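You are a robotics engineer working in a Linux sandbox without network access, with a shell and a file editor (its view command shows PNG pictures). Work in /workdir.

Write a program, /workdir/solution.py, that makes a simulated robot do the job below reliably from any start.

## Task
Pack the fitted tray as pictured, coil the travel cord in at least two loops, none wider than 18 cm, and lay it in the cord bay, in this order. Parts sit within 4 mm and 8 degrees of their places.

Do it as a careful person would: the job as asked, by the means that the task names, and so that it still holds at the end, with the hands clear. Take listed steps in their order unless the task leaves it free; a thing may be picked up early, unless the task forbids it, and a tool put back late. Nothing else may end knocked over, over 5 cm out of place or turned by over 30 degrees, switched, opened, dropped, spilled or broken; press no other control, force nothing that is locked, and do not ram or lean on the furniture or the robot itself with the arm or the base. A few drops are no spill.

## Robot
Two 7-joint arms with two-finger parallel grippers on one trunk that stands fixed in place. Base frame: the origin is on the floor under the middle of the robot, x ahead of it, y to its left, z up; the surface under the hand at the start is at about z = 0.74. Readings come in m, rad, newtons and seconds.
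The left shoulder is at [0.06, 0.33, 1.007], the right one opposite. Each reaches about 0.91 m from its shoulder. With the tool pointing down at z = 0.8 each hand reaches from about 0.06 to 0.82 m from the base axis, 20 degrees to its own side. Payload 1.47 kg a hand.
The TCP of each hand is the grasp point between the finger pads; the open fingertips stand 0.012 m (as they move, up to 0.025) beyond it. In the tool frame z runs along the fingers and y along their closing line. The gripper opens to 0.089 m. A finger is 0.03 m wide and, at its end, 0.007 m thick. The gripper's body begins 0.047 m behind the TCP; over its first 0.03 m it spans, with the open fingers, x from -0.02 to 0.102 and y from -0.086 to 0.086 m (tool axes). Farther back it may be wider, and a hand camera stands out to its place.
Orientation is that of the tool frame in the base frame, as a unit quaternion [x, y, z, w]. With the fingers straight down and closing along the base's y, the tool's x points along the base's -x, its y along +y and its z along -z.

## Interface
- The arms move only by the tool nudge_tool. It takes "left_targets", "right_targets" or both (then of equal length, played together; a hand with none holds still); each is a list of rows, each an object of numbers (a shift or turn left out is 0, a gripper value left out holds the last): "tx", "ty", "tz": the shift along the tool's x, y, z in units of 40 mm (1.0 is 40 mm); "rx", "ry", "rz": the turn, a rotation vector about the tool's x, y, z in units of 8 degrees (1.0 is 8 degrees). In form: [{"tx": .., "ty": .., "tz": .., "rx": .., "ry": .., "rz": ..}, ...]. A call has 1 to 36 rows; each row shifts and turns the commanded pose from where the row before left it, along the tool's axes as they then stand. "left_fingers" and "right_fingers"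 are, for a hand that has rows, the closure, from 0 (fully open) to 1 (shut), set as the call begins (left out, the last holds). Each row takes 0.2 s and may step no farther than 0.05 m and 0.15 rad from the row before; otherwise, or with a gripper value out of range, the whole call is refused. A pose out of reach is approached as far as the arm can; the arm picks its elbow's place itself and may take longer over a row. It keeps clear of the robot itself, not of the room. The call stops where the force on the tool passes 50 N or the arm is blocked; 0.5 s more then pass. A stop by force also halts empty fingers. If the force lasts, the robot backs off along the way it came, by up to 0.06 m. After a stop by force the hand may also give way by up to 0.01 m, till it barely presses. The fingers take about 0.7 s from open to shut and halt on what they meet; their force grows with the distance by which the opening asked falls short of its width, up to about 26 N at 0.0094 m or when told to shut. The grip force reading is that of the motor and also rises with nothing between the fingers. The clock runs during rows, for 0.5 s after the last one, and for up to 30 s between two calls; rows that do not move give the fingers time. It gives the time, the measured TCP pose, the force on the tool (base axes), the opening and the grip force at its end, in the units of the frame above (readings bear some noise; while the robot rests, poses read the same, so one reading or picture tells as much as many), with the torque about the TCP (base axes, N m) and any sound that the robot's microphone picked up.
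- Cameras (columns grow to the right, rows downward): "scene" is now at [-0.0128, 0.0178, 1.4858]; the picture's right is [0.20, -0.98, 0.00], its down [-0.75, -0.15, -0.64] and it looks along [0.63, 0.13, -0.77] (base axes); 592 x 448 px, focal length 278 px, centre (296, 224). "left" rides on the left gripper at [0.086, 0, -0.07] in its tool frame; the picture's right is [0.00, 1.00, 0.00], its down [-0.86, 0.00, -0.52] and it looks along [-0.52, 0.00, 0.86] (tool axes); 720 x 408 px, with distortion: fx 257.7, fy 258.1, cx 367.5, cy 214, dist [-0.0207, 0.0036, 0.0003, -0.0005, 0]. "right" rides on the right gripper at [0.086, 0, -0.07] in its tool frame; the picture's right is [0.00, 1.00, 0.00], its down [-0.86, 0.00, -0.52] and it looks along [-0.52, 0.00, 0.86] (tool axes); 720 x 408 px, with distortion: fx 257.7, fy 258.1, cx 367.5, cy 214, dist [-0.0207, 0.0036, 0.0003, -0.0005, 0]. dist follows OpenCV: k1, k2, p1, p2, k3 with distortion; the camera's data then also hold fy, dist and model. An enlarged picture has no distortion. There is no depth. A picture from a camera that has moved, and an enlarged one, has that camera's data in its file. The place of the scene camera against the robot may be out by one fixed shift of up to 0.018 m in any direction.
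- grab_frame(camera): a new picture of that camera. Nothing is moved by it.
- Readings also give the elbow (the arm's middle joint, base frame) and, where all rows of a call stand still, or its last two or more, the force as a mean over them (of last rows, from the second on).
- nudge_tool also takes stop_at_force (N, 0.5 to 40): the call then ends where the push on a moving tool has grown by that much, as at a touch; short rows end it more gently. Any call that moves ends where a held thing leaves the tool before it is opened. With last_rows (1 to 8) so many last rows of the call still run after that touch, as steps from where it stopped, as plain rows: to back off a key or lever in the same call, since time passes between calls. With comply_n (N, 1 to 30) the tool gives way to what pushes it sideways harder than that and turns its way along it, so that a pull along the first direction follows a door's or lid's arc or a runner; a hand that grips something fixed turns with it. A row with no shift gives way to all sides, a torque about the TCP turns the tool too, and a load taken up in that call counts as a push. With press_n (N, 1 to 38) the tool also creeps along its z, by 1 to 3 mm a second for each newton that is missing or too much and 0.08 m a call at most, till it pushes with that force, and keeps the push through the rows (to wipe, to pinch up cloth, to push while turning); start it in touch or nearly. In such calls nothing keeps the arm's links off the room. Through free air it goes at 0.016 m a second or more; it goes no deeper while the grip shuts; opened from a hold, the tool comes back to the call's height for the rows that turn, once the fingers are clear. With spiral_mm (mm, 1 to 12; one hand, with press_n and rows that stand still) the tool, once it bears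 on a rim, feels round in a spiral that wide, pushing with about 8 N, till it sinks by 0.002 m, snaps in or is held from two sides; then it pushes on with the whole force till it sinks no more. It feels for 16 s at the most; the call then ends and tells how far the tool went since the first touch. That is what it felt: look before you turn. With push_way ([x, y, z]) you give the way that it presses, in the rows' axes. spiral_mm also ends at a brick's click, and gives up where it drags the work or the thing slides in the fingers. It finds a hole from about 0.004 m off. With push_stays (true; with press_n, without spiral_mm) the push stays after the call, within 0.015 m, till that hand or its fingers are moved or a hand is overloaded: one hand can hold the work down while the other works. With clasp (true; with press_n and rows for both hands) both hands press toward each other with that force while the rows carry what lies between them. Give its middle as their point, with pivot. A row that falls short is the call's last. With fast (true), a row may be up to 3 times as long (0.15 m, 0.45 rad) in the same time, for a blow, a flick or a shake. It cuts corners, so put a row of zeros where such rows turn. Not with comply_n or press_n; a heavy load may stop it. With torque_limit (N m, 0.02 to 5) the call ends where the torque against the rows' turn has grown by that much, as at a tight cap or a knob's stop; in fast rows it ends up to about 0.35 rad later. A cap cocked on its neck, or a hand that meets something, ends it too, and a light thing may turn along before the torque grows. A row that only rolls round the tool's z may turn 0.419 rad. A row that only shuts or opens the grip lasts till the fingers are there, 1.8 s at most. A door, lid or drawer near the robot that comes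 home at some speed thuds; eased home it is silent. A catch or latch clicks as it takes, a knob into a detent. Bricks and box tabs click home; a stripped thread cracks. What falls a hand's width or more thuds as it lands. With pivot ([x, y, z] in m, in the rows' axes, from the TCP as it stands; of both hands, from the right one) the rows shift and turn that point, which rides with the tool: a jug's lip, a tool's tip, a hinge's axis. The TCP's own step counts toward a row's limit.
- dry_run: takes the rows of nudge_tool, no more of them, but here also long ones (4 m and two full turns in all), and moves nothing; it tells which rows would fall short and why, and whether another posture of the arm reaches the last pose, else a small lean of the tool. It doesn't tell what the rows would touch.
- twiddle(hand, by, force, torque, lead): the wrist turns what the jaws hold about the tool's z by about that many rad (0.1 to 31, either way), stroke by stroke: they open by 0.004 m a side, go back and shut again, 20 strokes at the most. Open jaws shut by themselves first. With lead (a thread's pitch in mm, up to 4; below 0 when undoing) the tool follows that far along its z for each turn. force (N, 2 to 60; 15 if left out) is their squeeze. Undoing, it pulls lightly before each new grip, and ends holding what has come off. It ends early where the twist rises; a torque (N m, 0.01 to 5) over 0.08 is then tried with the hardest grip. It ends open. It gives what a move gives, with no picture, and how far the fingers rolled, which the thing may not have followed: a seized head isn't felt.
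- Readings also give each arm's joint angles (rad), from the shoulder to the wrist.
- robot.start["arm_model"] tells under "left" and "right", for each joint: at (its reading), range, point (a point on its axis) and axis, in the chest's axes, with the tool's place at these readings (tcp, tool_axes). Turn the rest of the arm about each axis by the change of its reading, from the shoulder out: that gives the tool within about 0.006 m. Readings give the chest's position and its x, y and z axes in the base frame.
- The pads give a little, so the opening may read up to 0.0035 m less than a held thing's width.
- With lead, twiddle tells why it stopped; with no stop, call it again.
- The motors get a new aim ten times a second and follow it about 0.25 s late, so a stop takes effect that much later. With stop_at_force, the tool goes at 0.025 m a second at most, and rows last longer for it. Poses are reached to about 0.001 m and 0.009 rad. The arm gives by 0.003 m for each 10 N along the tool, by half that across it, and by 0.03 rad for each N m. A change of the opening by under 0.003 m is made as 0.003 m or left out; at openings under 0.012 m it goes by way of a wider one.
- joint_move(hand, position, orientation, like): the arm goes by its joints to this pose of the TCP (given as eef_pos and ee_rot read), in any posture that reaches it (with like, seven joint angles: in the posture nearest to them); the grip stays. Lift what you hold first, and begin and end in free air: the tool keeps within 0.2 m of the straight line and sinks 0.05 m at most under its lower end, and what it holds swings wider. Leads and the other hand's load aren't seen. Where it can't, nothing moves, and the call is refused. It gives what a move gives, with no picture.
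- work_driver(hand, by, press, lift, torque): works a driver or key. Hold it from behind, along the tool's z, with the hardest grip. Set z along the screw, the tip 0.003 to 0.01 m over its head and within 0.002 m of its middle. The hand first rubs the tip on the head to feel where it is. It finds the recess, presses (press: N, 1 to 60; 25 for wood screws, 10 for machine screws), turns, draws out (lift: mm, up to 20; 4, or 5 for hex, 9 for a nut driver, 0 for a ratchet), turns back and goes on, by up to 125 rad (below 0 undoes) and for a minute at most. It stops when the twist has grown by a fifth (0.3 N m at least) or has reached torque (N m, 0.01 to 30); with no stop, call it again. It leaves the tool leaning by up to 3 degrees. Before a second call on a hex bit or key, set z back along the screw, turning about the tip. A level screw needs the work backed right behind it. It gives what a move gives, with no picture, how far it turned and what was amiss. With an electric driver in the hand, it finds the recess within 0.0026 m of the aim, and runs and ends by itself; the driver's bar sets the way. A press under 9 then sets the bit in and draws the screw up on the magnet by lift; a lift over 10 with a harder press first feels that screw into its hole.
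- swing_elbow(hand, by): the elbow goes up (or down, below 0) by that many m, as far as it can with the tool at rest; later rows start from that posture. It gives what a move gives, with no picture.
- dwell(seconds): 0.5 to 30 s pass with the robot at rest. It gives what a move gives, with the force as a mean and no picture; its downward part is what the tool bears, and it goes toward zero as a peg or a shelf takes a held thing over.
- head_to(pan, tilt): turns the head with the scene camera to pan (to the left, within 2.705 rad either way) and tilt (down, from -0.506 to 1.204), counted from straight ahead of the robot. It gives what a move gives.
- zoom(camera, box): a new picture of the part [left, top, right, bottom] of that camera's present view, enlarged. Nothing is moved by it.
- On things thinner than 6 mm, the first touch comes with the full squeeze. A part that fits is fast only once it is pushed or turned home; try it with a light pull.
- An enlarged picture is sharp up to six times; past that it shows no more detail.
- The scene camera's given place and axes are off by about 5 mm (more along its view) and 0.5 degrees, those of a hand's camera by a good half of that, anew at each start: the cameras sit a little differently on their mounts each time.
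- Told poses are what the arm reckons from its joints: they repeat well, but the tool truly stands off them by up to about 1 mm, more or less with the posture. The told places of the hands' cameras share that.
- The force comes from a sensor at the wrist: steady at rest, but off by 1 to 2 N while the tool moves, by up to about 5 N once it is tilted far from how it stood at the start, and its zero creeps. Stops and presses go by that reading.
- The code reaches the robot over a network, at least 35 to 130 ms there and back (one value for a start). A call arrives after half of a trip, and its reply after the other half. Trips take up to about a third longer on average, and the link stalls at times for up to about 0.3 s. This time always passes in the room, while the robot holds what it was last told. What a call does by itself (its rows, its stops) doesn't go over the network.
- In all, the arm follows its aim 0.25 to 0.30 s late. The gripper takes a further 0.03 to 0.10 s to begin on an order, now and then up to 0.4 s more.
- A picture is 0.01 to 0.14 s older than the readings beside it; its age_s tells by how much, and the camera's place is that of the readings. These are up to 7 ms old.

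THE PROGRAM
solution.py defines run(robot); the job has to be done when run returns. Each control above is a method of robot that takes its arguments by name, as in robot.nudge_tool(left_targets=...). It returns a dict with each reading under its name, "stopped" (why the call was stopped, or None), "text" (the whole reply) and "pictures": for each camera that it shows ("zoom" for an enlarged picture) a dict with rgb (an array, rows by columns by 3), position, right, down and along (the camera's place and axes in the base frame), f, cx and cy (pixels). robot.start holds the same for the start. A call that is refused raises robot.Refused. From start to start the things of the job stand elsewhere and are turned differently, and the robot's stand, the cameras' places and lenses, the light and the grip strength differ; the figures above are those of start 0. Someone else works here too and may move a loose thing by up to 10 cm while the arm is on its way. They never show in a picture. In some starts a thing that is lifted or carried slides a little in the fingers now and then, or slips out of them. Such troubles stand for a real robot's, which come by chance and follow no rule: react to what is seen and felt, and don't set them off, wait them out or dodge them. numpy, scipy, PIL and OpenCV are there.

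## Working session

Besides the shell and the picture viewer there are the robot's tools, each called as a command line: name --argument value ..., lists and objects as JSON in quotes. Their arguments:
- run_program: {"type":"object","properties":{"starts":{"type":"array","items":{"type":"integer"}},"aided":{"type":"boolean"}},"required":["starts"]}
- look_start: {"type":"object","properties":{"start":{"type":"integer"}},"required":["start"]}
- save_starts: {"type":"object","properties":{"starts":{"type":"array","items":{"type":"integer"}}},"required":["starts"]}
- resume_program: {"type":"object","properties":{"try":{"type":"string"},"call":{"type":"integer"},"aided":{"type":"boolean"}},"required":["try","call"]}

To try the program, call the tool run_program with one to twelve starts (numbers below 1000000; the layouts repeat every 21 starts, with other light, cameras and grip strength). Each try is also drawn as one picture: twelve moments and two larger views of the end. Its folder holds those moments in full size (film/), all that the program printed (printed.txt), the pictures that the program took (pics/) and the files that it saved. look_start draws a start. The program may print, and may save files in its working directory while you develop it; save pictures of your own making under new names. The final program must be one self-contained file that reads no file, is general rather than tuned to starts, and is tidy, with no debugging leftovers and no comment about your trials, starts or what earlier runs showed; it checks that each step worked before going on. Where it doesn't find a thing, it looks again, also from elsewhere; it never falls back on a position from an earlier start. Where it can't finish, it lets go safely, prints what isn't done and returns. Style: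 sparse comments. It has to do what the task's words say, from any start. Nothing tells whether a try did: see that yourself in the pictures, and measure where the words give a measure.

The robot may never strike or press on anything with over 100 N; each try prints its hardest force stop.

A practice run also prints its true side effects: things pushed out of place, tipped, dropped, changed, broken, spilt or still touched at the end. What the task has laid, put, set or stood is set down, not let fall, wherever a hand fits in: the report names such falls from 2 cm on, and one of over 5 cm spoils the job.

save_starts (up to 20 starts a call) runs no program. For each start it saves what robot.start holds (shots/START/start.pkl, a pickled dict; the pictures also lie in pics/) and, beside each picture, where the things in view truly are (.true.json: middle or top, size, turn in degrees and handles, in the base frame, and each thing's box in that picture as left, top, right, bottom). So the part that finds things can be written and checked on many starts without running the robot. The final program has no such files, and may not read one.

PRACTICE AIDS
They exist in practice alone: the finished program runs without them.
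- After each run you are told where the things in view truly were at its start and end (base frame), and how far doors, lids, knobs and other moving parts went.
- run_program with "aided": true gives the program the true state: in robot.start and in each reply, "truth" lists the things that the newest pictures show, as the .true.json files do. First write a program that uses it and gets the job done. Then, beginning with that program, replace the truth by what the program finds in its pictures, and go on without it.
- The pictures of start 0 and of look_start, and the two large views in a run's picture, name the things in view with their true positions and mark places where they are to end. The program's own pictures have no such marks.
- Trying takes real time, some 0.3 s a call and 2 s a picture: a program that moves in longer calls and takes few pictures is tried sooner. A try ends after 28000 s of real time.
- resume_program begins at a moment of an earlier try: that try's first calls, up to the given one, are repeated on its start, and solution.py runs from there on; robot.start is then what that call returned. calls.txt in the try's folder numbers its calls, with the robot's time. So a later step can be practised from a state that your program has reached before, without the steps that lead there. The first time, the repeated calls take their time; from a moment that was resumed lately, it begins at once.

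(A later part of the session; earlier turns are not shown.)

run_program --starts '[70,71,72,73,74,75,76,77,78,79,80,81]'

```text
start 70: the program ran to its end; ended at 800 s after 448 calls; force stops 0; side effects: none; picture: runs/066_start70/film.png
truly, at the start (base frame, m): blue travel dryer middle [0.731, 0.453, 0.761], turned -92.0 degrees; diffuser bowl middle [0.67, -0.222, 0.768], turned -88.0 degrees; styling nozzle middle [0.897, -0.21, 0.767], turned 29.0 degrees; plug adapter middle [0.424, -0.366, 0.76], turned -84.0 degrees; heat spray middle [0.534, -0.162, 0.775], turned -32.0 degrees; round brush middle [0.768, -0.198, 0.755], turned -91.0 degrees; heat spray cap middle [0.403, -0.157, 0.752], turned -163.0 degrees; travel cord middle [0.511, 0.258, 0.743]; cord bay top [0.586, 0.012, 0.745], turned -90.0 degrees; travel dryer plug middle [0.465, -0.223, 0.748], turned -180.0 degrees; lint filter middle [0.5, -0.44, 0.749], turned -90.0 degrees; motor carrier middle [0.6, -0.43, 0.752], turned -90.0 degrees; fitted tray middle [0.625, 0.11, 0.762], turned -90.0 degrees; mica sleeve middle [0.7, -0.44, 0.771], turned -90.0 degrees; filter cap middle [0.5, -0.53, 0.752], turned -90.0 degrees; fan rotor middle [0.6, -0.53, 0.753], turned -90.0 degrees
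truly, at the end (base frame, m): blue travel dryer middle [0.596, 0.201, 0.781], turned -91.0 degrees; diffuser bowl middle [0.634, 0.158, 0.773], turned -74.0 degrees; styling nozzle middle [0.715, 0.259, 0.772], turned 89.0 degrees; plug adapter middle [0.714, 0.193, 0.765], turned -91.0 degrees; heat spray middle [0.713, 0.136, 0.78], turned -52.0 degrees; round brush middle [0.707, 0.012, 0.761], turned -91.0 degrees; heat spray cap middle [0.713, 0.136, 0.807], turned -164.0 degrees; travel cord middle [0.569, -0.002, 0.754]; cord bay top [0.581, 0.012, 0.745], turned -91.0 degrees; lint filter middle [0.5, -0.44, 0.749], turned -90.0 degrees; filter cap middle [0.5, -0.53, 0.752], turned -90.0 degrees; motor carrier middle [0.6, -0.43, 0.752], turned -90.0 degrees; fan rotor middle [0.6, -0.53, 0.753], turned -90.0 degrees
The tray is packed and the cord is coiled in its bay.

start 71: the program ran to its end; ended at 1082 s after 578 calls; force stops 0; side effects: none; picture: runs/066_start71/film.png
truly, at the start (base frame, m): blue travel dryer middle [0.731, 0.403, 0.761], turned -92.0 degrees; diffuser bowl middle [0.659, -0.245, 0.768], turned 88.0 degrees; styling nozzle middle [0.829, -0.227, 0.767], turned 167.0 degrees; plug adapter middle [0.547, -0.178, 0.76], turned -80.0 degrees; heat spray middle [0.555, -0.372, 0.775], turned -35.0 degrees; round brush middle [0.759, -0.255, 0.755], turned -90.0 degrees; heat spray cap middle [0.727, -0.39, 0.752], turned 15.0 degrees; travel cord middle [0.511, 0.207, 0.743]; cord bay top [0.586, -0.038, 0.745], turned -90.0 degrees; fitted tray middle [0.625, 0.06, 0.762], turned -90.0 degrees; travel dryer plug middle [0.464, -0.273, 0.748], turned -180.0 degrees; lint filter middle [0.5,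 -0.49, 0.749], turned -90.0 degrees; motor carrier middle [0.6, -0.48, 0.752], turned -90.0 degrees; filter cap middle [0.5, -0.58, 0.752], turned -90.0 degrees; mica sleeve middle [0.7, -0.49, 0.771], turned -90.0 degrees; fan rotor middle [0.6, -0.58, 0.753], turned -90.0 degrees
truly, at the end (base frame, m): blue travel dryer middle [0.599, 0.148, 0.781], turned -89.0 degrees; diffuser bowl middle [0.638, 0.107, 0.773], turned 88.0 degrees; styling nozzle middle [0.718, 0.21, 0.772], turned 89.0 degrees; plug adapter middle [0.718, 0.144, 0.765], turned -90.0 degrees; heat spray middle [0.718, 0.089, 0.78], turned -65.0 degrees; round brush middle [0.713, -0.036, 0.761], turned -90.0 degrees; heat spray cap middle [0.718, 0.089, 0.807], turned 105.0 degrees; travel cord middle [0.578, -0.021, 0.756]; cord bay top [0.588, -0.038, 0.745], turned -90.0 degrees; lint filter middle [0.5, -0.49, 0.749], turned -90.0 degrees; filter cap middle [0.5, -0.58, 0.752], turned -90.0 degrees; motor carrier middle [0.6, -0.48, 0.752], turned -90.0 degrees; fan rotor middle [0.6, -0.58, 0.753], turned -90.0 degrees
Stopped because the cord is not seen in two small loops. Not done: cord

start 72: the program ran to its end; ended at 760 s after 420 calls; force stops 0; side effects: none; picture: runs/066_start72/film.png
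truly, at the start (base frame, m): blue travel dryer middle [0.731, 0.403, 0.761], turned -92.0 degrees; diffuser bowl middle [0.861, -0.263, 0.768], turned -149.0 degrees; styling nozzle middle [0.675, -0.192, 0.767], turned -114.0 degrees; plug adapter middle [0.529, -0.22, 0.76], turned -123.0 degrees; heat spray middle [0.624, -0.301, 0.775], turned 94.0 degrees; round brush middle [0.764, -0.264, 0.755], turned -88.0 degrees; heat spray cap middle [0.651, -0.375, 0.752], turned -50.0 degrees; travel cord middle [0.511, 0.208, 0.743]; cord bay top [0.586, -0.038, 0.745], turned -90.0 degrees; travel dryer plug middle [0.465, -0.273, 0.748], turned -180.0 degrees; lint filter middle [0.5, -0.49, 0.749], turned -90.0 degrees; fitted tray middle [0.625, 0.06, 0.762], turned -90.0 degrees; motor carrier middle [0.6, -0.48, 0.752], turned -90.0 degrees; mica sleeve middle [0.7, -0.49, 0.771], turned -90.0 degrees; filter cap middle [0.5, -0.58, 0.752], turned -90.0 degrees; fan rotor middle [0.6, -0.58, 0.753], turned -90.0 degrees
truly, at the end (base frame, m): blue travel dryer middle [0.598, 0.149, 0.781], turned -89.0 degrees; diffuser bowl middle [0.637, 0.109, 0.773], turned -118.0 degrees; styling nozzle middle [0.717, 0.211, 0.772], turned -91.0 degrees; plug adapter middle [0.717, 0.145, 0.765], turned -90.0 degrees; heat spray middle [0.717, 0.089, 0.78], turned 78.0 degrees; round brush middle [0.712, -0.035, 0.76], turned -90.0 degrees; heat spray cap middle [0.717, 0.089, 0.807], turned -16.0 degrees; travel cord middle [0.578, -0.042, 0.753]; cord bay top [0.587, -0.037, 0.745], turned -90.0 degrees; lint filter middle [0.5, -0.49, 0.749], turned -90.0 degrees; filter cap middle [0.5, -0.58, 0.752], turned -90.0 degrees; motor carrier middle [0.6, -0.48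, 0.752], turned -90.0 degrees; fan rotor middle [0.6, -0.58, 0.753], turned -90.0 degrees
The tray is packed and the cord is coiled in its bay.

start 73: the program ran to its end; ended at 917 s after 503 calls; force stops 0; side effects: none; picture: runs/066_start73/film.png
truly, at the start (base frame, m): blue travel dryer middle [0.731, 0.453, 0.761], turned -92.0 degrees; diffuser bowl middle [0.618, -0.211, 0.768], turned 171.0 degrees; styling nozzle middle [0.914, -0.169, 0.767], turned -166.0 degrees; plug adapter middle [0.529, -0.276, 0.76], turned 6.0 degrees; heat spray middle [0.369, -0.21, 0.775], turned -81.0 degrees; round brush middle [0.736, -0.207, 0.755], turned -87.0 degrees; heat spray cap middle [0.544, -0.343, 0.752], turned -55.0 degrees; travel cord middle [0.511, 0.258, 0.743]; cord bay top [0.586, 0.012, 0.745], turned -90.0 degrees; travel dryer plug middle [0.465, -0.223, 0.748], turned -180.0 degrees; motor carrier middle [0.6, -0.43, 0.752], turned -90.0 degrees; mica sleeve middle [0.7, -0.44, 0.771], turned -90.0 degrees; lint filter middle [0.5, -0.44, 0.749], turned -90.0 degrees; fitted tray middle [0.625, 0.11, 0.762], turned -90.0 degrees; heater coil middle [0.7, -0.53, 0.769], turned -90.0 degrees; fan rotor middle [0.6, -0.53, 0.753], turned -90.0 degrees
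truly, at the end (base frame, m): blue travel dryer middle [0.596, 0.198, 0.781], turned -88.0 degrees; diffuser bowl middle [0.636, 0.159, 0.773], turned -174.0 degrees; styling nozzle middle [0.716, 0.261, 0.772], turned -88.0 degrees; plug adapter middle [0.715, 0.195, 0.765], turned 90.0 degrees; heat spray middle [0.716, 0.139, 0.78], turned -80.0 degrees; round brush middle [0.711, 0.015, 0.76], turned -91.0 degrees; heat spray cap middle [0.716, 0.139, 0.807], turned -54.0 degrees; travel cord middle [0.575, -0.003, 0.757]; cord bay top [0.586, 0.012, 0.745], turned -90.0 degrees; lint filter middle [0.5, -0.44, 0.749], turned -90.0 degrees; filter cap middle [0.5, -0.53, 0.752], turned -90.0 degrees; motor carrier middle [0.6, -0.43, 0.752], turned -90.0 degrees; fan rotor middle [0.6, -0.53, 0.753], turned -90.0 degrees
the cap has been moved
The tray is packed and the cord is coiled in its bay.

start 74: the program ran to its end; ended at 901 s after 506 calls; force stops 0; side effects: none; picture: runs/066_start74/film.png
truly, at the start (base frame, m): blue travel dryer middle [0.781, 0.403, 0.761], turned -92.0 degrees; diffuser bowl middle [0.634, -0.249, 0.768], turned 3.0 degrees; styling nozzle middle [0.747, -0.175, 0.767], turned -87.0 degrees; plug adapter middle [0.902, -0.194, 0.76], turned 40.0 degrees; heat spray middle [0.497, -0.353, 0.775], turned -110.0 degrees; round brush middle [0.817, -0.302, 0.755], turned -101.0 degrees; heat spray cap middle [0.689, -0.367, 0.752], turned -67.0 degrees; travel cord middle [0.561, 0.208, 0.743]; cord bay top [0.636, -0.038, 0.745], turned -90.0 degrees; travel dryer plug middle [0.515, -0.273, 0.748], turned -180.0 degrees; fitted tray middle [0.675, 0.06, 0.762], turned -90.0 degrees; lint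 filter middle [0.55, -0.49, 0.749], turned -90.0 degrees
truly, at the end (base frame, m): blue travel dryer middle [0.647, 0.148, 0.781], turned -88.0 degrees; diffuser bowl middle [0.687, 0.109, 0.773], turned 18.0 degrees; styling nozzle middle [0.766, 0.211, 0.772], turned -90.0 degrees; plug adapter middle [0.766, 0.145, 0.765], turned 90.0 degrees; heat spray middle [0.766, 0.088, 0.78], turned -111.0 degrees; round brush middle [0.761, -0.049, 0.768], turned -90.0 degrees; heat spray cap middle [0.766, 0.088, 0.807], turned -68.0 degrees; travel cord middle [0.626, -0.048, 0.753]; cord bay top [0.636, -0.038, 0.745], turned -90.0 degrees; lint filter middle [0.55, -0.49, 0.749], turned -90.0 degrees; filter cap middle [0.55, -0.58, 0.752], turned -90.0 degrees
the adapter slipped out of the fingers
The tray is packed and the cord is coiled in its bay.

start 75: the program ran to its end; ended at 846 s after 471 calls; force stops 0; side effects: none; picture: runs/066_start75/film.png
truly, at the start (base frame, m): blue travel dryer middle [0.731, 0.403, 0.761], turned -92.0 degrees; diffuser bowl middle [0.62, -0.274, 0.768], turned -87.0 degrees; styling nozzle middle [0.833, -0.231, 0.767], turned -122.0 degrees; plug adapter middle [0.457, -0.399, 0.76], turned 71.0 degrees; heat spray middle [0.573, -0.383, 0.775], turned 20.0 degrees; round brush middle [0.759, -0.227, 0.755], turned -92.0 degrees; heat spray cap middle [0.662, -0.194, 0.752], turned 82.0 degrees; travel cord middle [0.511, 0.208, 0.743]; cord bay top [0.586, -0.038, 0.745], turned -90.0 degrees; travel dryer plug middle [0.465, -0.273, 0.748], turned -180.0 degrees; fitted tray middle [0.625, 0.06, 0.762], turned -90.0 degrees; lint filter middle [0.5, -0.49, 0.749], turned -90.0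 degrees; motor carrier middle [0.6, -0.48, 0.752], turned -90.0 degrees; filter cap middle [0.5, -0.58, 0.752], turned -90.0 degrees; mica sleeve middle [0.7, -0.49, 0.771], turned -90.0 degrees; packing leaflet middle [0.884, 0.09, 0.873], turned -90.0 degrees
truly, at the end (base frame, m): blue travel dryer middle [0.597, 0.15, 0.781], turned -88.0 degrees; diffuser bowl middle [0.636, 0.109, 0.773], turned -87.0 degrees; styling nozzle middle [0.715, 0.211, 0.772], turned -90.0 degrees; plug adapter middle [0.714, 0.147, 0.765], turned 90.0 degrees; heat spray middle [0.716, 0.089, 0.78], turned 21.0 degrees; round brush middle [0.711, -0.035, 0.761], turned -90.0 degrees; heat spray cap middle [0.716, 0.089, 0.807], turned 98.0 degrees; travel cord middle [0.58, -0.04, 0.755]; cord bay top [0.586, -0.037, 0.745], turned -90.0 degrees; lint filter middle [0.5, -0.49, 0.749], turned -90.0 degrees; filter cap middle [0.5, -0.58, 0.752], turned -90.0 degrees; motor carrier middle [0.6, -0.48, 0.752], turned -90.0 degrees; fan rotor middle [0.6, -0.58, 0.753], turned -90.0 degrees
The tray is packed and the cord is coiled in its bay.

start 76: the program ran to its end; ended at 834 s after 455 calls; force stops 0; side effects: none; picture: runs/066_start76/film.png
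truly, at the start (base frame, m): blue travel dryer middle [0.731, 0.453, 0.761], turned -92.0 degrees; diffuser bowl middle [0.659, -0.323, 0.768], turned 82.0 degrees; styling nozzle middle [0.655, -0.201, 0.767], turned -118.0 degrees; plug adapter middle [0.413, -0.319, 0.76], turned -8.0 degrees; heat spray middle [0.53, -0.355, 0.775], turned 98.0 degrees; round brush middle [0.738, -0.179, 0.755], turned -89.0 degrees; heat spray cap middle [0.845, -0.186, 0.752], turned -34.0 degrees; travel cord middle [0.511, 0.258, 0.743]; cord bay top [0.586, 0.012, 0.745], turned -90.0 degrees; travel dryer plug middle [0.465, -0.223, 0.748], turned -180.0 degrees; fitted tray middle [0.625, 0.11, 0.762], turned -90.0 degrees; lint filter middle [0.5, -0.44, 0.749], turned -90.0 degrees; motor carrier middle [0.6, -0.43, 0.752], turned -90.0 degrees; filter cap middle [0.5, -0.53, 0.752], turned -90.0 degrees; mica sleeve middle [0.7, -0.44, 0.771], turned -90.0 degrees
truly, at the end (base frame, m): blue travel dryer middle [0.596, 0.197, 0.781], turned -89.0 degrees; diffuser bowl middle [0.636, 0.155, 0.773], turned 96.0 degrees; styling nozzle middle [0.716, 0.256, 0.772], turned -92.0 degrees; plug adapter middle [0.716, 0.191, 0.765], turned 90.0 degrees; heat spray middle [0.716, 0.134, 0.78], turned 97.0 degrees; round brush middle [0.71, 0.011, 0.761], turned -90.0 degrees; heat spray cap middle [0.716, 0.134, 0.807], turned -19.0 degrees; travel cord middle [0.576, -0.003, 0.755]; cord bay top [0.586, 0.009, 0.745], turned -90.0 degrees; lint filter middle [0.5, -0.44, 0.749], turned -90.0 degrees; filter cap middle [0.5, -0.53, 0.752], turned -90.0 degrees; motor carrier middle [0.6, -0.43, 0.752], turned -90.0 degrees; fan rotor middle [0.6, -0.53, 0.753],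 turned -90.0 degrees
The tray is packed and the cord is coiled in its bay.

start 77: the program ran to its end; ended at 840 s after 462 calls; force stops 0; side effects: none; picture: runs/066_start77/film.png
truly, at the start (base frame, m): blue travel dryer middle [0.731, 0.453, 0.761], turned -92.0 degrees; diffuser bowl middle [0.697, -0.241, 0.768], turned -95.0 degrees; styling nozzle middle [0.57, -0.201, 0.767], turned -123.0 degrees; plug adapter middle [0.551, -0.282, 0.76], turned 26.0 degrees; heat spray middle [0.802, -0.305, 0.775], turned 33.0 degrees; round brush middle [0.858, -0.176, 0.755], turned -58.0 degrees; heat spray cap middle [0.688, -0.364, 0.752], turned -52.0 degrees; travel cord middle [0.511, 0.258, 0.743]; cord bay top [0.586, 0.012, 0.745], turned -90.0 degrees; travel dryer plug middle [0.465, -0.223, 0.748], turned -180.0 degrees; lint filter middle [0.5, -0.44, 0.749], turned -90.0 degrees; motor carrier middle [0.6, -0.43, 0.752], turned -90.0 degrees; fitted tray middle [0.625, 0.11, 0.762], turned -90.0 degrees; filter cap middle [0.5, -0.53, 0.752], turned -90.0 degrees; mica sleeve middle [0.7, -0.44, 0.771], turned -90.0 degrees; fan rotor middle [0.6, -0.53, 0.753], turned -90.0 degrees
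truly, at the end (base frame, m): blue travel dryer middle [0.595, 0.2, 0.781], turned -89.0 degrees; diffuser bowl middle [0.635, 0.16, 0.773], turned -79.0 degrees; styling nozzle middle [0.715, 0.261, 0.772], turned -90.0 degrees; plug adapter middle [0.715, 0.198, 0.765], turned 90.0 degrees; heat spray middle [0.715, 0.14, 0.78], turned 50.0 degrees; round brush middle [0.712, 0.017, 0.76], turned -89.0 degrees; heat spray cap middle [0.715, 0.14, 0.807], turned -51.0 degrees; travel cord middle [0.576, 0.004, 0.756]; cord bay top [0.586, 0.014, 0.745], turned -90.0 degrees; lint filter middle [0.5, -0.44, 0.749], turned -90.0 degrees; filter cap middle [0.5, -0.53, 0.752], turned -90.0 degrees; motor carrier middle [0.6, -0.43, 0.752], turned -90.0 degrees; fan rotor middle [0.6, -0.53, 0.753], turned -90.0 degrees
The tray is packed and the cord is coiled in its bay.

start 78: the program ran to its end; ended at 940 s after 522 calls; force stops 0; side effects: none; picture: runs/066_start78/film.png
truly, at the start (base frame, m): blue travel dryer middle [0.731, 0.453, 0.761], turned -92.0 degrees; diffuser bowl middle [0.602, -0.184, 0.768], turned -93.0 degrees; styling nozzle middle [0.875, -0.156, 0.767], turned 63.0 degrees; plug adapter middle [0.458, -0.357, 0.76], turned -66.0 degrees; heat spray middle [0.676, -0.38, 0.775], turned 6.0 degrees; round brush middle [0.753, -0.204, 0.755], turned -97.0 degrees; heat spray cap middle [0.601, -0.287, 0.752], turned -93.0 degrees; travel cord middle [0.511, 0.258, 0.743]; cord bay top [0.586, 0.012, 0.745], turned -90.0 degrees; travel dryer plug middle [0.465, -0.223, 0.748], turned -180.0 degrees; fitted tray middle [0.625, 0.11, 0.762], turned -90.0 degrees; lint filter middle [0.5, -0.44, 0.749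], turned -90.0 degrees; motor carrier middle [0.6, -0.43, 0.752], turned -90.0 degrees; filter cap middle [0.5, -0.53, 0.752], turned -90.0 degrees; mica sleeve middle [0.7, -0.44, 0.771], turned -90.0 degrees
truly, at the end (base frame, m): blue travel dryer middle [0.596, 0.197, 0.781], turned -90.0 degrees; diffuser bowl middle [0.635, 0.156, 0.773], turned -97.0 degrees; styling nozzle middle [0.716, 0.258, 0.772], turned 89.0 degrees; plug adapter middle [0.716, 0.192, 0.765], turned -90.0 degrees; heat spray middle [0.714, 0.136, 0.78], turned 111.0 degrees; round brush middle [0.71, 0.012, 0.761], turned -91.0 degrees; heat spray cap middle [0.714, 0.136, 0.807], turned -63.0 degrees; travel cord middle [0.577, 0.019, 0.759]; cord bay top [0.585, 0.01, 0.745], turned -90.0 degrees; lint filter middle [0.5, -0.44, 0.749], turned -90.0 degrees; filter cap middle [0.5, -0.53, 0.752], turned -90.0 degrees; motor carrier middle [0.6, -0.43, 0.752], turned -90.0 degrees; fan rotor middle [0.6, -0.53, 0.753], turned -90.0 degrees
the adapter slipped out of the fingers
The tray is packed and the cord is coiled in its bay.

start 79: the program ran to its end; ended at 1687 s after 963 calls; force stops 0; side effects: none; picture: runs/066_start79/film.png
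truly, at the start (base frame, m): blue travel dryer middle [0.731, 0.403, 0.761], turned -92.0 degrees; diffuser bowl middle [0.849, -0.205, 0.768], turned -71.0 degrees; styling nozzle middle [0.407, -0.372, 0.767], turned -173.0 degrees; plug adapter middle [0.572, -0.27, 0.76], turned -60.0 degrees; heat spray middle [0.68, -0.224, 0.775], turned 29.0 degrees; round brush middle [0.759, -0.255, 0.755], turned -90.0 degrees; heat spray cap middle [0.812, -0.332, 0.752], turned 171.0 degrees; travel cord middle [0.511, 0.208, 0.743]; cord bay top [0.586, -0.038, 0.745], turned -90.0 degrees; travel dryer plug middle [0.465, -0.273, 0.748], turned -180.0 degrees; fitted tray middle [0.625, 0.06, 0.762], turned -90.0 degrees; lint filter middle [0.5, -0.49, 0.749], turned -90.0 degrees
truly, at the end (base frame, m): blue travel dryer middle [0.595, 0.142, 0.781], turned -88.0 degrees; diffuser bowl middle [0.635, 0.103, 0.773], turned -70.0 degrees; styling nozzle middle [0.714, 0.204, 0.772], turned -88.0 degrees; plug adapter middle [0.715, 0.14, 0.765], turned -90.0 degrees; heat spray middle [0.715, 0.083, 0.78], turned 0.0 degrees; round brush middle [0.71, -0.041, 0.761], turned -90.0 degrees; heat spray cap middle [0.715, 0.083, 0.807], turned -149.0 degrees; travel cord middle [0.421, -0.133, 0.751]; cord bay top [0.586, -0.043, 0.745], turned -90.0 degrees; filter cap middle [0.554, -0.601, 0.752], turned -178.0 degrees; travel dryer plug middle [0.277, -0.179, 0.749], turned 150.0 degrees; fan rotor middle [0.603, -0.58, 0.753], turned -85.0 degrees
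the grip on the plug is wrong
the cord does not stay in a loop
the cord does not stay in a loop
the cord does not stay in a loop
Stopped because the cord could not be coiled. Not done: cord

start 80: the program ran to its end; ended at 959 s after 549 calls; force stops 0; side effects: none; picture: runs/066_start80/film.png
truly, at the start (base frame, m): blue travel dryer middle [0.731, 0.453, 0.761], turned -92.0 degrees; diffuser bowl middle [0.651, -0.207, 0.768], turned -57.0 degrees; styling nozzle middle [0.547, -0.264, 0.767], turned -78.0 degrees; plug adapter middle [0.86, -0.163, 0.76], turned 63.0 degrees; heat spray middle [0.807, -0.328, 0.775], turned -85.0 degrees; round brush middle [0.749, -0.199, 0.755], turned -89.0 degrees; heat spray cap middle [0.518, -0.379, 0.752], turned -129.0 degrees; travel cord middle [0.511, 0.258, 0.743]; cord bay top [0.586, 0.012, 0.745], turned -90.0 degrees; travel dryer plug middle [0.465, -0.223, 0.748], turned -180.0 degrees; lint filter middle [0.5, -0.44, 0.749], turned -90.0 degrees; fitted tray middle [0.625, 0.11, 0.762], turned -90.0 degrees; motor carrier middle [0.6, -0.43, 0.752], turned -90.0 degrees; filter cap middle [0.5, -0.53, 0.752], turned -90.0 degrees
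truly, at the end (base frame, m): blue travel dryer middle [0.594, 0.197, 0.781], turned -90.0 degrees; diffuser bowl middle [0.635, 0.159, 0.773], turned -44.0 degrees; styling nozzle middle [0.716, 0.261, 0.772], turned -89.0 degrees; plug adapter middle [0.716, 0.195, 0.765], turned 90.0 degrees; heat spray middle [0.716, 0.138, 0.78], turned -52.0 degrees; round brush middle [0.71, 0.016, 0.76], turned -90.0 degrees; heat spray cap middle [0.716, 0.138, 0.807], turned -129.0 degrees; travel cord middle [0.579, 0.029, 0.76]; cord bay top [0.586, 0.012, 0.745], turned -90.0 degrees; lint filter middle [0.5, -0.44, 0.749], turned -90.0 degrees; filter cap middle [0.5, -0.53, 0.752], turned -90.0 degrees; motor carrier middle [0.6, -0.43, 0.752], turned -90.0 degrees; fan rotor middle [0.6, -0.53, 0.753], turned -90.0 degrees
The tray is packed and the cord is coiled in its bay.

start 81: the program ran to its end; ended at 877 s after 498 calls; force stops 0; side effects: none; picture: runs/066_start81/film.png
truly, at the start (base frame, m): blue travel dryer middle [0.731, 0.403, 0.761], turned -92.0 degrees; diffuser bowl middle [0.864, -0.241, 0.768], turned -20.0 degrees; styling nozzle middle [0.707, -0.404, 0.767], turned -14.0 degrees; plug adapter middle [0.602, -0.345, 0.76], turned -95.0 degrees; heat spray middle [0.657, -0.293, 0.775], turned -138.0 degrees; round brush middle [0.741, -0.271, 0.755], turned -81.0 degrees; heat spray cap middle [0.499, -0.358, 0.752], turned -131.0 degrees; travel cord middle [0.511, 0.208, 0.743]; cord bay top [0.586, -0.038, 0.745], turned -90.0 degrees; travel dryer plug middle [0.465, -0.273, 0.748], turned -180.0 degrees; fitted tray middle [0.625, 0.06, 0.762], turned -90.0 degrees; lint filter middle [0.5,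 -0.49, 0.749], turned -90.0 degrees; motor carrier middle [0.6, -0.48, 0.752], turned -90.0 degrees; filter cap middle [0.5, -0.58, 0.752], turned -90.0 degrees; mica sleeve middle [0.7, -0.49, 0.771], turned -90.0 degrees; fan rotor middle [0.6, -0.58, 0.753], turned -90.0 degrees
truly, at the end (base frame, m): blue travel dryer middle [0.594, 0.151, 0.781], turned -91.0 degrees; diffuser bowl middle [0.632, 0.107, 0.773], turned 8.0 degrees; styling nozzle middle [0.714, 0.209, 0.772], turned -92.0 degrees; plug adapter middle [0.713, 0.144, 0.765], turned -91.0 degrees; heat spray middle [0.713, 0.087, 0.78], turned -154.0 degrees; round brush middle [0.707, -0.037, 0.761], turned -91.0 degrees; heat spray cap middle [0.713, 0.087, 0.807], turned -98.0 degrees; travel cord middle [0.572, -0.043, 0.753]; cord bay top [0.582, -0.038, 0.745], turned -91.0 degrees; lint filter middle [0.5, -0.49, 0.749], turned -90.0 degrees; filter cap middle [0.5, -0.58, 0.752], turned -90.0 degrees; motor carrier middle [0.6, -0.48, 0.752], turned -90.0 degrees; fan rotor middle [0.6, -0.58, 0.753], turned -90.0 degrees
The tray is packed and the cord is coiled in its bay.
```

```bash
cd /workdir; cp solution.py dev/final_066.py; ls runs/066_start74/pics | wc -l; ls runs/066_start74/pics | tail -8; cat runs/066_start74/pics/$(ls runs/066_start74/pics | grep json | tail -1); sed -n 1186,1525p solution.py
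```

```text
270
548_zoom.json
548_zoom.png
550_zoom.json
550_zoom.png
553_zoom.json
553_zoom.png
556_zoom.json
556_zoom.png
{"position": [0.6165, 0.001, 1.0103], "right": [0.9265, -0.3669, 0.0843], "down": [-0.3469, -0.9191, -0.187], "along": [0.1461, 0.144, -0.9787], "f": 249.9, "cx": 366.6, "cy": 214.1, "age_s": 0.027}OPENING = 0.013
FEELING = np.r_[[vec(0, 0, 0)], 0.003 * yawed(np.arange(6) * np.pi / 3)[:, :, 0]]
ANY = range(0, 360, 12)
HOLDS = {  # headings of the hand on the upright part, the width gripped, and how low the fingers go
    "diffuser": [(ANY, 0.051, 0.037)],
    "nozzle": [((90, 270), 0.056, 0.028)],
    "adapter": [((0, 180), 0.032, 0.027), ((90, 270), 0.038, 0.027)],
    "spray": [(ANY, 0.028, 0.022)],
    "cap": [(ANY, 0.028, 0.004)],
}
ROUGH_HOLDS = {"nozzle": [(ANY, 0.056, 0.003)], "adapter": [(ANY, 0.048, 0.012)]}  # good enough to fetch it
# Parts that are held off their middle may sag: the point held, the greatest angle, and the hinge at their heavy end.
Sag = collections.namedtuple("Sag", "pad most heel axis")
SAGS = {"dryer": Sag(vec(0.054, 0, 0) + 0.058 * HANDLE_WAY, 0.95, vec(0.07, 0, 0), vec(1, 0, 0)),
        "brush": Sag(vec(-0.015, 0, 0.0155), 0.65, vec(0.073, 0, 0), vec(0, 1, 0))}
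Plan = collections.namedtuple("Plan", "cost hand grip width goal twist route", defaults=[None])


def grip(pad, R, width, depth, cost):
    """The tool pose whose fingertips stand depth beyond the point pad, with the width gripped and its cost."""
    return frame(pad - R[:, 2] * (tip_depth(width) - depth), R), width, cost


def grips(name, rough=False):
    """Grips in the part's own frame."""
    def across(pad, yaws, rolls, width, depth):
        return [grip(pad, aim(yaw, pitch) @ turn([roll, 0, 0]), width, depth - 0.011 * abs(roll), 2 * abs(roll) + abs(pitch))
                for yaw in yaws for pitch in np.radians([-12, 0, 12]) for roll in np.radians(rolls)]

    def upright(holds, extra):
        return [grip(UP * (low + 0.009 * np.cos(pitch) + 0.015 * abs(np.sin(pitch))) - short * yawed(yaw)[:, 0],
                     aim(yaw, pitch), width, 0.009, extra + 2 * pitch ** 2 + 200 * short)
                for yaws, width, low in holds for yaw in np.radians(yaws) for pitch in np.radians([-15, -8, *range(0, 61, 6)])
                for short in ((0, 0.005) if pitch > 0.7 else (0,))]

    if name == "dryer":
        return across(SAGS[name].pad, [heading(HANDLE_WAY)], range(-16, 17, 4), 0.0357, 0.011)
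    if name == "brush":
        return across(SAGS[name].pad, (0, np.pi), range(-36, 37, 4), 0.016, 0.009)
    return upright(HOLDS[name], 0) + upright(ROUGH_HOLDS.get(name, []) if rough else [], 0.7)


def lying_grips(name, T, yaws, pitches):
    """Grips from above across the body of a fallen part, in its own frame."""
    points, ways = np.concatenate(SHAPES[name]), []
    middle = moved(T, 0.45 * points[:, 2].max() * UP)
    for yaw, pitch, ahead, high in itertools.product(yaws, np.radians(pitches), (0, 0.005, 0.01), (0, 0.004, 0.008)):
        R = aim(yaw, pitch)
        pad = middle + ahead * yawed(yaw)[:, 0] + high * UP
        G, width, cost = grip(pad, R, round(np.ptp(moved(T, points) @ R[:, 1]), 3), 0.009, 60 * (ahead + high))
        ways.append((np.linalg.solve(T, G), width, cost))
    return ways


def sagged(name, held, count=1, most=None):
    """Poses in the tool's axes of a held part as it pivots between the pads, its heavy end down."""
    if name not in SAGS:
        return [held]
    pad, heel = moved(held, SAGS[name].pad), moved(held, SAGS[name].heel)
    angles = np.linspace(0, SAGS[name].most if most is None else most, count + 1) * np.sign(pad - heel)[0]
    return [hinged(pad, vec(0, angle, 0)) @ held for angle in angles]


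def laying(name, plan, held):
    """Tool poses that set a part down: one, or if it sags, several that lay it on its heavy end and then flat."""
    if name not in SAGS:
        return [plan.goal @ np.linalg.inv(held)]
    sag, level = SAGS[name], np.linalg.inv(plan.grip)
    angle = rotvec(held[:3, :3] @ level[:3, :3].T)[1] * np.sign(moved(level, sag.pad) - moved(level, sag.heel))[0]
    poses = sagged(name, held, int(np.ceil(angle / 0.1)) if angle > 0.08 else 0, -angle)
    turns = [rotvec(poses[-1][:3, :3].T @ T[:3, :3]) @ sag.axis for T in poses]
    return [plan.goal @ hinged(sag.heel, angle * sag.axis) @ np.linalg.inv(T) for T, angle in zip(poses, turns)]


def covered(views, points, hidden=()):
    """Which of these points lie behind something black in all views that show them."""
    marks = np.array([sample(masked(view, hidden), view.project(points)).mean(1) / np.median(view.rgb.mean(2)) for view in views])
    return ~(marks > 0.45).any(0) & np.isfinite(marks).any(0)


def spun(T, angles):
    return [T @ frame(0, yawed(angle)) for angle in angles]


def effort(hand, relief, poses, gaps):
    """The cost of working at these tool poses (infinite if out of reach or too tight), and the turn of the wrist."""
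    cost, wound = np.full(len(poses), np.inf), np.zeros(len(poses))
    for gap in np.unique(gaps):
        i = np.flatnonzero((gaps == gap) & (poses[:, 2, 2] < -0.3) & hand.chain.near_enough(poses[:, :3, 3], poses[:, :3, :3]))
        i = i[relief.hand(poses[i, :3, 3], poses[i, :3, :3], gap, 0.004) > 0.0012]
        if not len(i):
            continue
        p, R = poses[i, :3, 3], poses[i, :3, :3]
        tight = sum(relief.hand(p - 0.015 * R[:, :, 2], R, gap, r) < 0.002 for r in (0.008, 0.016, 0.028))
        q, miss = hand.chain.inverse(p + 0.002 * outward(hand, p), R)
        miss += hand.chain.inverse(p + HOVER * UP, R, q, 16)[1]
        stretch = np.minimum(hand.chain.inverse(p + 0.02 * outward(hand, p), R, q, 16)[1], 0.02)
        fine = (miss < 0.001) & (np.abs(q[:, 6]) < 2.75) & (relief.arm(hand.chain.forward(q)[2]) > 0)
        cost[i] = np.where(fine, 0.3 * tight + 80 * stretch + 0.02 * q[:, 6] ** 2 + 0.3 * q[:, 4] ** 2, np.inf)
        wound[i] = np.sign(hand.chain.axes[0, 2]) * (q[:, 0] + q[:, 2] - q[:, 6])
    return cost, wound


class Packer(Surveyor):
    """Picks the parts up and sets them down."""

    detour = DRYER_DETOUR

    def plans(self, name, T, goals, ways):
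        """Plans to take a part from T to one of the goals with one of the grips; the best first."""
        relief, (G, widths, costs) = self.room.relief(name), map(np.array, zip(*ways))
        found = []
        for hand in self.hands:
            take, before = effort(hand, relief, T @ G, widths + OPENING)
            best = np.argsort(take + costs)[:min(np.isfinite(take).sum(), 60)]
            for goal in goals if len(best) else ():
                leave, after = effort(hand, relief, goal @ G[best], widths[best] + 0.008)
                spin = after - before[best] + wrap(spin_of(goal[:3, :3] @ T[:3, :3].T) - after + before[best])
                total = take[best] + costs[best] + leave + 0.1 * spin ** 2
                found += [Plan(c, hand, G[i], widths[i], goal, s) for c, i, s in zip(total, best, spin) if np.isfinite(c)]
        return sorted(found, key=lambda plan: plan.cost)

    def route(self, name, plan, start, end):
        """Tool poses that carry the part as low as may be between two tool poses, or None."""
        relief, hand, a, b = self.room.relief(name), plan.hand, start[:3, 3], end[:3, 3]
        load = np.concatenate([moved(T, np.concatenate(SHAPES[name])[::2]) for T in sagged(name, np.linalg.inv(plan.grip))])
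        spin = plan.twist + wrap(spin_of(end[:3, :3] @ start[:3, :3].T) - plan.twist)
        tilt = rotvec(yawed(-spin) @ end[:3, :3] @ start[:3, :3].T)
        tumbling = np.linalg.norm(tilt) > 0.9
        lines = [[a, a + at * (b - a) + bow * unit(np.cross(UP, b - a)), b]
                 for bow in (0, 0.04, -0.04, 0.08, -0.08, 0.13, -0.13) for at in (0.3, 0.5, 0.7)]
        if name == "dryer" and len(self.detour):
            lines = [[a, *from_tray(self.room.tray, self.detour), b]]
        ways = []
        for line in lines:
            p = resample(np.array(line), min(0.015, (np.linalg.norm(b - a) + 0.01) / (30 if tumbling else 4 + 4 * abs(spin))))
            u = np.linspace(0, 1, len(p))
            R = yawed(spin * u) @ turn(np.outer(u ** 2 if tumbling else np.minimum(3 * u, 1), tilt)) @ start[:3, :3]
            need = 0.012 - np.minimum(relief.above(p, R, load, 0.012), relief.hand(p, R, plan.width, 0.012))
            lift = maximum_filter1d(need.clip(0.015), 5)
            ways.append((lift.mean() + lift.max() + 0.003 * len(p), p + np.outer(lift, UP), R))
        for _, p, R in sorted(ways, key=lambda way: way[0])[:8]:
            q, miss = hand.chain.inverse(p, R)
            if p[:, 2].max() < 1.0 and miss.max() < 0.001 and relief.arm(hand.chain.forward(q)[2]).min() > 0:
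                return list(zip(p, R))
        return None

    def workable(self, name, T, plans):
        routed = (plan._replace(route=self.route(name, plan, T @ plan.grip, plan.goal @ plan.grip)) for plan in plans[:12])
        return next((plan for plan in routed if plan.route), None)

    def upright_plans(self, name, T):
        """Plans that bring a part to its place, or else to the cord bay for a better grip."""
        twists, place = np.arange(0, 2 * np.pi, PERIODS.get(name, np.pi / 12)), self.place(name)
        plan = self.workable(name, T, self.plans(name, T, spun(place, twists), grips(name)))
        options, staged = [plan] if plan else [], np.linalg.norm(to_tray(self.room.tray, T[:3, 3]) - BAY) < 0.02
        if name == "dryer" or plan and (plan.cost < 1.5 or staged):
            return options
        for yaw in np.arange(0, PERIODS.get(name, 0.1), np.pi / 6):
            stop = frame(from_tray(self.room.tray, BAY), yawed(yaw))
            onward = self.plans(name, stop, spun(place, twists), grips(name))
            if onward:
                options += [way._replace(cost=way.cost + 0.5 * onward[0].cost)
                            for way in self.plans(name, T, spun(stop, twists), grips(name, True))]
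        return options

    def fallen_plans(self, name, T):
        """Plans that turn a fallen part toward upright on the bare table, or else lay it there for a better grip."""
        spots = np.r_[[moved(T, MIDDLES[name])], from_tray(self.room.tray, SPARE_SPOTS)] * [1, 1, 0] + TABLE * UP
        spots = spots[self.room.relief(name).at(spots, 0.04) < TABLE + 0.001]
        spots = spots[np.argsort(np.linalg.norm(spots - T[:3, 3], axis=1))[:3]]
        yaws = [heading(T[:3, 2])] if T[2, 2] > -0.85 else heading(T[:3, 0]) + np.arange(4) * np.pi / 2
        options = []
        for yaw in yaws:
            R = turn(-min(np.arccos(0.999 * T[2, 2]), np.pi / 2) * yawed(yaw)[:, 1]) @ T[:3, :3]
            goals = [grounded(name, Q @ R, spot) for spot in spots for Q in yawed(np.arange(8) * np.pi / 4)]
            options += self.plans(name, T, goals, lying_grips(name, T, [yaw], range(-34, -17, 4)))
        goals = [grounded(name, yawed(side - yaws[0]) @ T[:3, :3], spot) for spot in spots[1:] for side in (-np.pi / 2, np.pi / 2)]
        for quarters, extra in (((0, 2), 3), ((1, 3), 6)):  # across it, or end to end
            ways = lying_grips(name, T, yaws[0] + np.array(quarters) * np.pi / 2, range(-24, 49, 12))
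            options += [way._replace(cost=way.cost + extra) for way in self.plans(name, T, goals, ways)]
        return options

    def plan(self, name, T):
        options = self.fallen_plans(name, T) if name in FALLS and fallen(T) else self.upright_plans(name, T)
        plan = self.workable(name, T, sorted(options, key=lambda way: way.cost))
        if not plan:
            raise Trouble(f"the {name} cannot be reached")
        return plan

    def seated(self, name):
        T, place = self.room.parts[name], self.place(name)
        off = moved(T, MIDDLES[name]) - moved(place, MIDDLES[name])
        twist = wrap(spin_of(T[:3, :3] @ place[:3, :3].T), PERIODS[name]) if name in PERIODS else 0
        return np.linalg.norm(off) < 0.0045 and abs(twist) < np.radians(5.5) and T[2, 2] > np.cos(np.radians(7))

    def pick(self, name, plan):
        """Close the hand on the part; gives the part's pose in the tool's axes."""
        hand, parts = plan.hand, self.room.parts
        tool, before = parts[name] @ plan.grip, parts[name]
        self.go(hand, tool[:3, 3] + HOVER * UP, tool[:3, :3])
        hand.fingers(plan.width + OPENING)
        view = hand.look(moved(before, MIDDLES[name]), 0.2)
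        if not self.confirm(name, [view]) or np.abs(parts[name] - before)[:3, 3].max() > 0.006:
            raise Trouble(f"the {name} has been moved")
        tool = parts[name] @ plan.grip
        p, R = tool[:3, 3], tool[:3, :3]
        near = p - 0.015 * R[:, 2]
        hand.move(vec(*near[:2], hand.p[2]), R)
        if hand.follow([(near, R), (p, R)], stop_at_force=6):
            self.upset.add(name)
            hand.move(hand.p + HOVER * UP)
            raise Trouble(f"the fingers met something beside the {name}")
        hand.fingers(0)
        if not 0.62 * plan.width < hand.gap < plan.width + 0.004:
            self.upset.add(name)
            self.release(hand, plan.width + OPENING)
            raise Trouble(f"the grip on the {name} is wrong")
        held = np.linalg.solve(frame(hand.p, hand.R), parts[name])
        held[1, 3] = np.linalg.inv(plan.grip)[1, 3]
        return held

    def release(self, hand, gap):
        hand.fingers(gap)
        back = hand.p - 0.015 * hand.R[:, 2]
        hand.follow([(back, hand.R), (back + (HOVER - 0.015) * UP, hand.R)])

    def in_hand(self, name, hand, poses):
        """The held part's pose in the tool's axes, fitted to a new picture from each of these."""
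        tool = frame(hand.p, hand.R)
        view = hand.look(moved(tool @ poses[0], MIDDLES[name]), 0.16)
        T, _ = best_fit(name, [tool @ T for T in poses], [view], vec(0.004, 0.001, 0.004, 0, 0.1, 0), (5, 3, 2, 1.5, 1.5), about=tool)
        return np.linalg.solve(tool, T)

    def carry(self, name, hand, poses, **options):
        """Move with a part in the hand, and notice if it is lost."""
        parts = self.room.parts
        held = np.linalg.solve(frame(hand.p, hand.R), parts[name])
        stop = hand.follow(poses, **options)
        parts[name] = frame(hand.p, hand.R) @ held
        if hand.gap < 0.004 or "left the tool" in (stop or ""):
            middle = moved(parts[name], MIDDLES[name])
            parts[name] = grounded(name, parts[name][:3, :3], vec(*middle[:2], FLOOR if self.room.on_tray(middle) else TABLE))
            self.upset.add(name)
            hand.move(hand.p + HOVER * UP)
            raise Trouble(f"the {name} slipped out of the fingers")
        return stop

    def convey(self, name, hand, route):
        """Carry a part along its route till it is held up or slides to a thinner place; gives the way come, if so."""
        gap, stage = hand.gap, 2 if name == "spray" else len(route)
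        for i in range(0, len(route), stage):
            stop = self.carry(name, hand, route[i:i + stage])
            if stop or hand.gap < gap - 0.005:
                return route[:i + 1 + np.argmin([np.linalg.norm(p - hand.p) for p, _ in route[i:i + stage]])]
        return None

    def set_down(self, name, plan, held):
        """Lower the part by touch; where it bears on a rim, try a little to the side. Tells if it went down."""
        hand, tools = plan.hand, laying(name, plan, held)
        p, R, high = tools[0][:3, 3], tools[0][:3, :3], []
        for shift in FEELING[:1] if name in SAGS else [*FEELING, None]:
            at = p + (FEELING[np.argmin(np.array(high) - 0.002 * (np.arange(len(high)) == 0))] if shift is None else shift)
            self.carry(name, hand, [(vec(*at[:2], max(hand.p[2] + 0.004 * bool(high), p[2] + 0.02)), R), (at + 0.02 * UP, R)], stop_at_force=6)
            self.carry(name, hand, [(at - 0.004 * UP, R)], step=0.002, stop_at_force=4)
            high.append(hand.p[2] - p[2])
            if high[-1] < 0.0055:
                break
        if name in SAGS and high[-1] < 0.025 and (len(tools) > 1 or high[-1] > 0.002):
            self.carry(name, hand, [(T[:3, 3], T[:3, :3]) for T in tools], step=0.003, stop_at_force=12)
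            high.append(hand.p[2] - tools[-1][2, 3])
        if high[-1] > 0.0105:
            return False
        if name == "cap" and plan.goal[2, 3] > RIM:
            for force in (16, 24):
                self.carry(name, hand, [(hand.p - 0.012 * UP, R)], step=0.001, stop_at_force=force)
                if hand.p[2] - p[2] < high[-1] - 0.0011:
                    break
            hand.move(vec(*at[:2], hand.p[2] + 0.0005), R)
        return True

    def transfer(self, name, plan):
        """Take a part to the plan's goal, or else back to where it was."""
        hand, parts = plan.hand, self.room.parts
        held = self.pick(name, plan)
        start, before, first = (hand.p, hand.R), parts[name], self.in_hand(name, hand, [held])
        route = self.route(name, plan, frame(*start), plan.goal @ np.linalg.inv(held)) or plan.route
        route = route[:1] + route[1::2] + route[-1:]
        back = self.convey(name, hand, route)
        if not back:
            second = self.in_hand(name, hand, sagged(name, first, 8))
            slide = second @ np.linalg.inv(first)
            if np.abs(second - first)[:3, 3].max() > 0.0035 or np.linalg.norm(rotvec(slide[:3, :3])) > 0.08:
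                held = slide @ held
            if not self.set_down(name, plan, held) and self.room.on_tray(plan.goal[:3, 3]):
                back = route
        if back:
            self.carry(name, hand, [(p + 0.02 * UP, R) for p, R in back[::-1]])
            self.carry(name, hand, [start], step=0.004, stop_at_force=9 if name in SAGS else 4)
        if back or fallen(before):
            self.upset.add(name)
        parts[name] = before if back else plan.goal
        if name == "dryer" and not back:
            self.detour = []
        self.release(hand, plan.width + 0.008)
        if back:
            self.refit_tray(self.tour(self.right, self.room.tray, RIGHT_TRAY))
            raise Trouble(f"the {name} had to be put back")

    def traps_cord(self):
        """Whether the cord crosses the tray's rim beside the dryer, as it does if it runs under it."""
        views = self.tour(self.left, moved(self.room.parts["dryer"], MIDDLES["dryer"]), ROUND, 0.25)
        under = covered(views, from_tray(self.room.tray, CRADLE_RIM), self.others(None))
        return under.sum() > 2

    def pack(self, name):
        trailing = name == "dryer" and len(self.detour)
        for _ in range(12):
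            try:
                T = self.locate(name)
                if self.seated(name):
                    if not (trailing and self.traps_cord()):
                        return
                    print("the cord runs under the dryer")
                    self.detour = DRYER_DETOUR[-1:] - (0, 0.06, 0)
                plan = self.plan(name, T)
                self.transfer(name, plan)
            except Trouble as trouble:
                print(trouble)
        raise Trouble(f"the {name} is not in its place")

    def check_parts(self, names):
        """Look the packed parts over, and put right what has shifted."""
        views = self.tour(self.right, self.room.tray, RIGHT_TRAY) + self.tour(self.left, self.room.tray, LEFT_TRAY)
        self.refit_tray(views)
        for name in names:
            if not (self.confirm(name, views) and self.seated(name)):
                self.pack(name)
```

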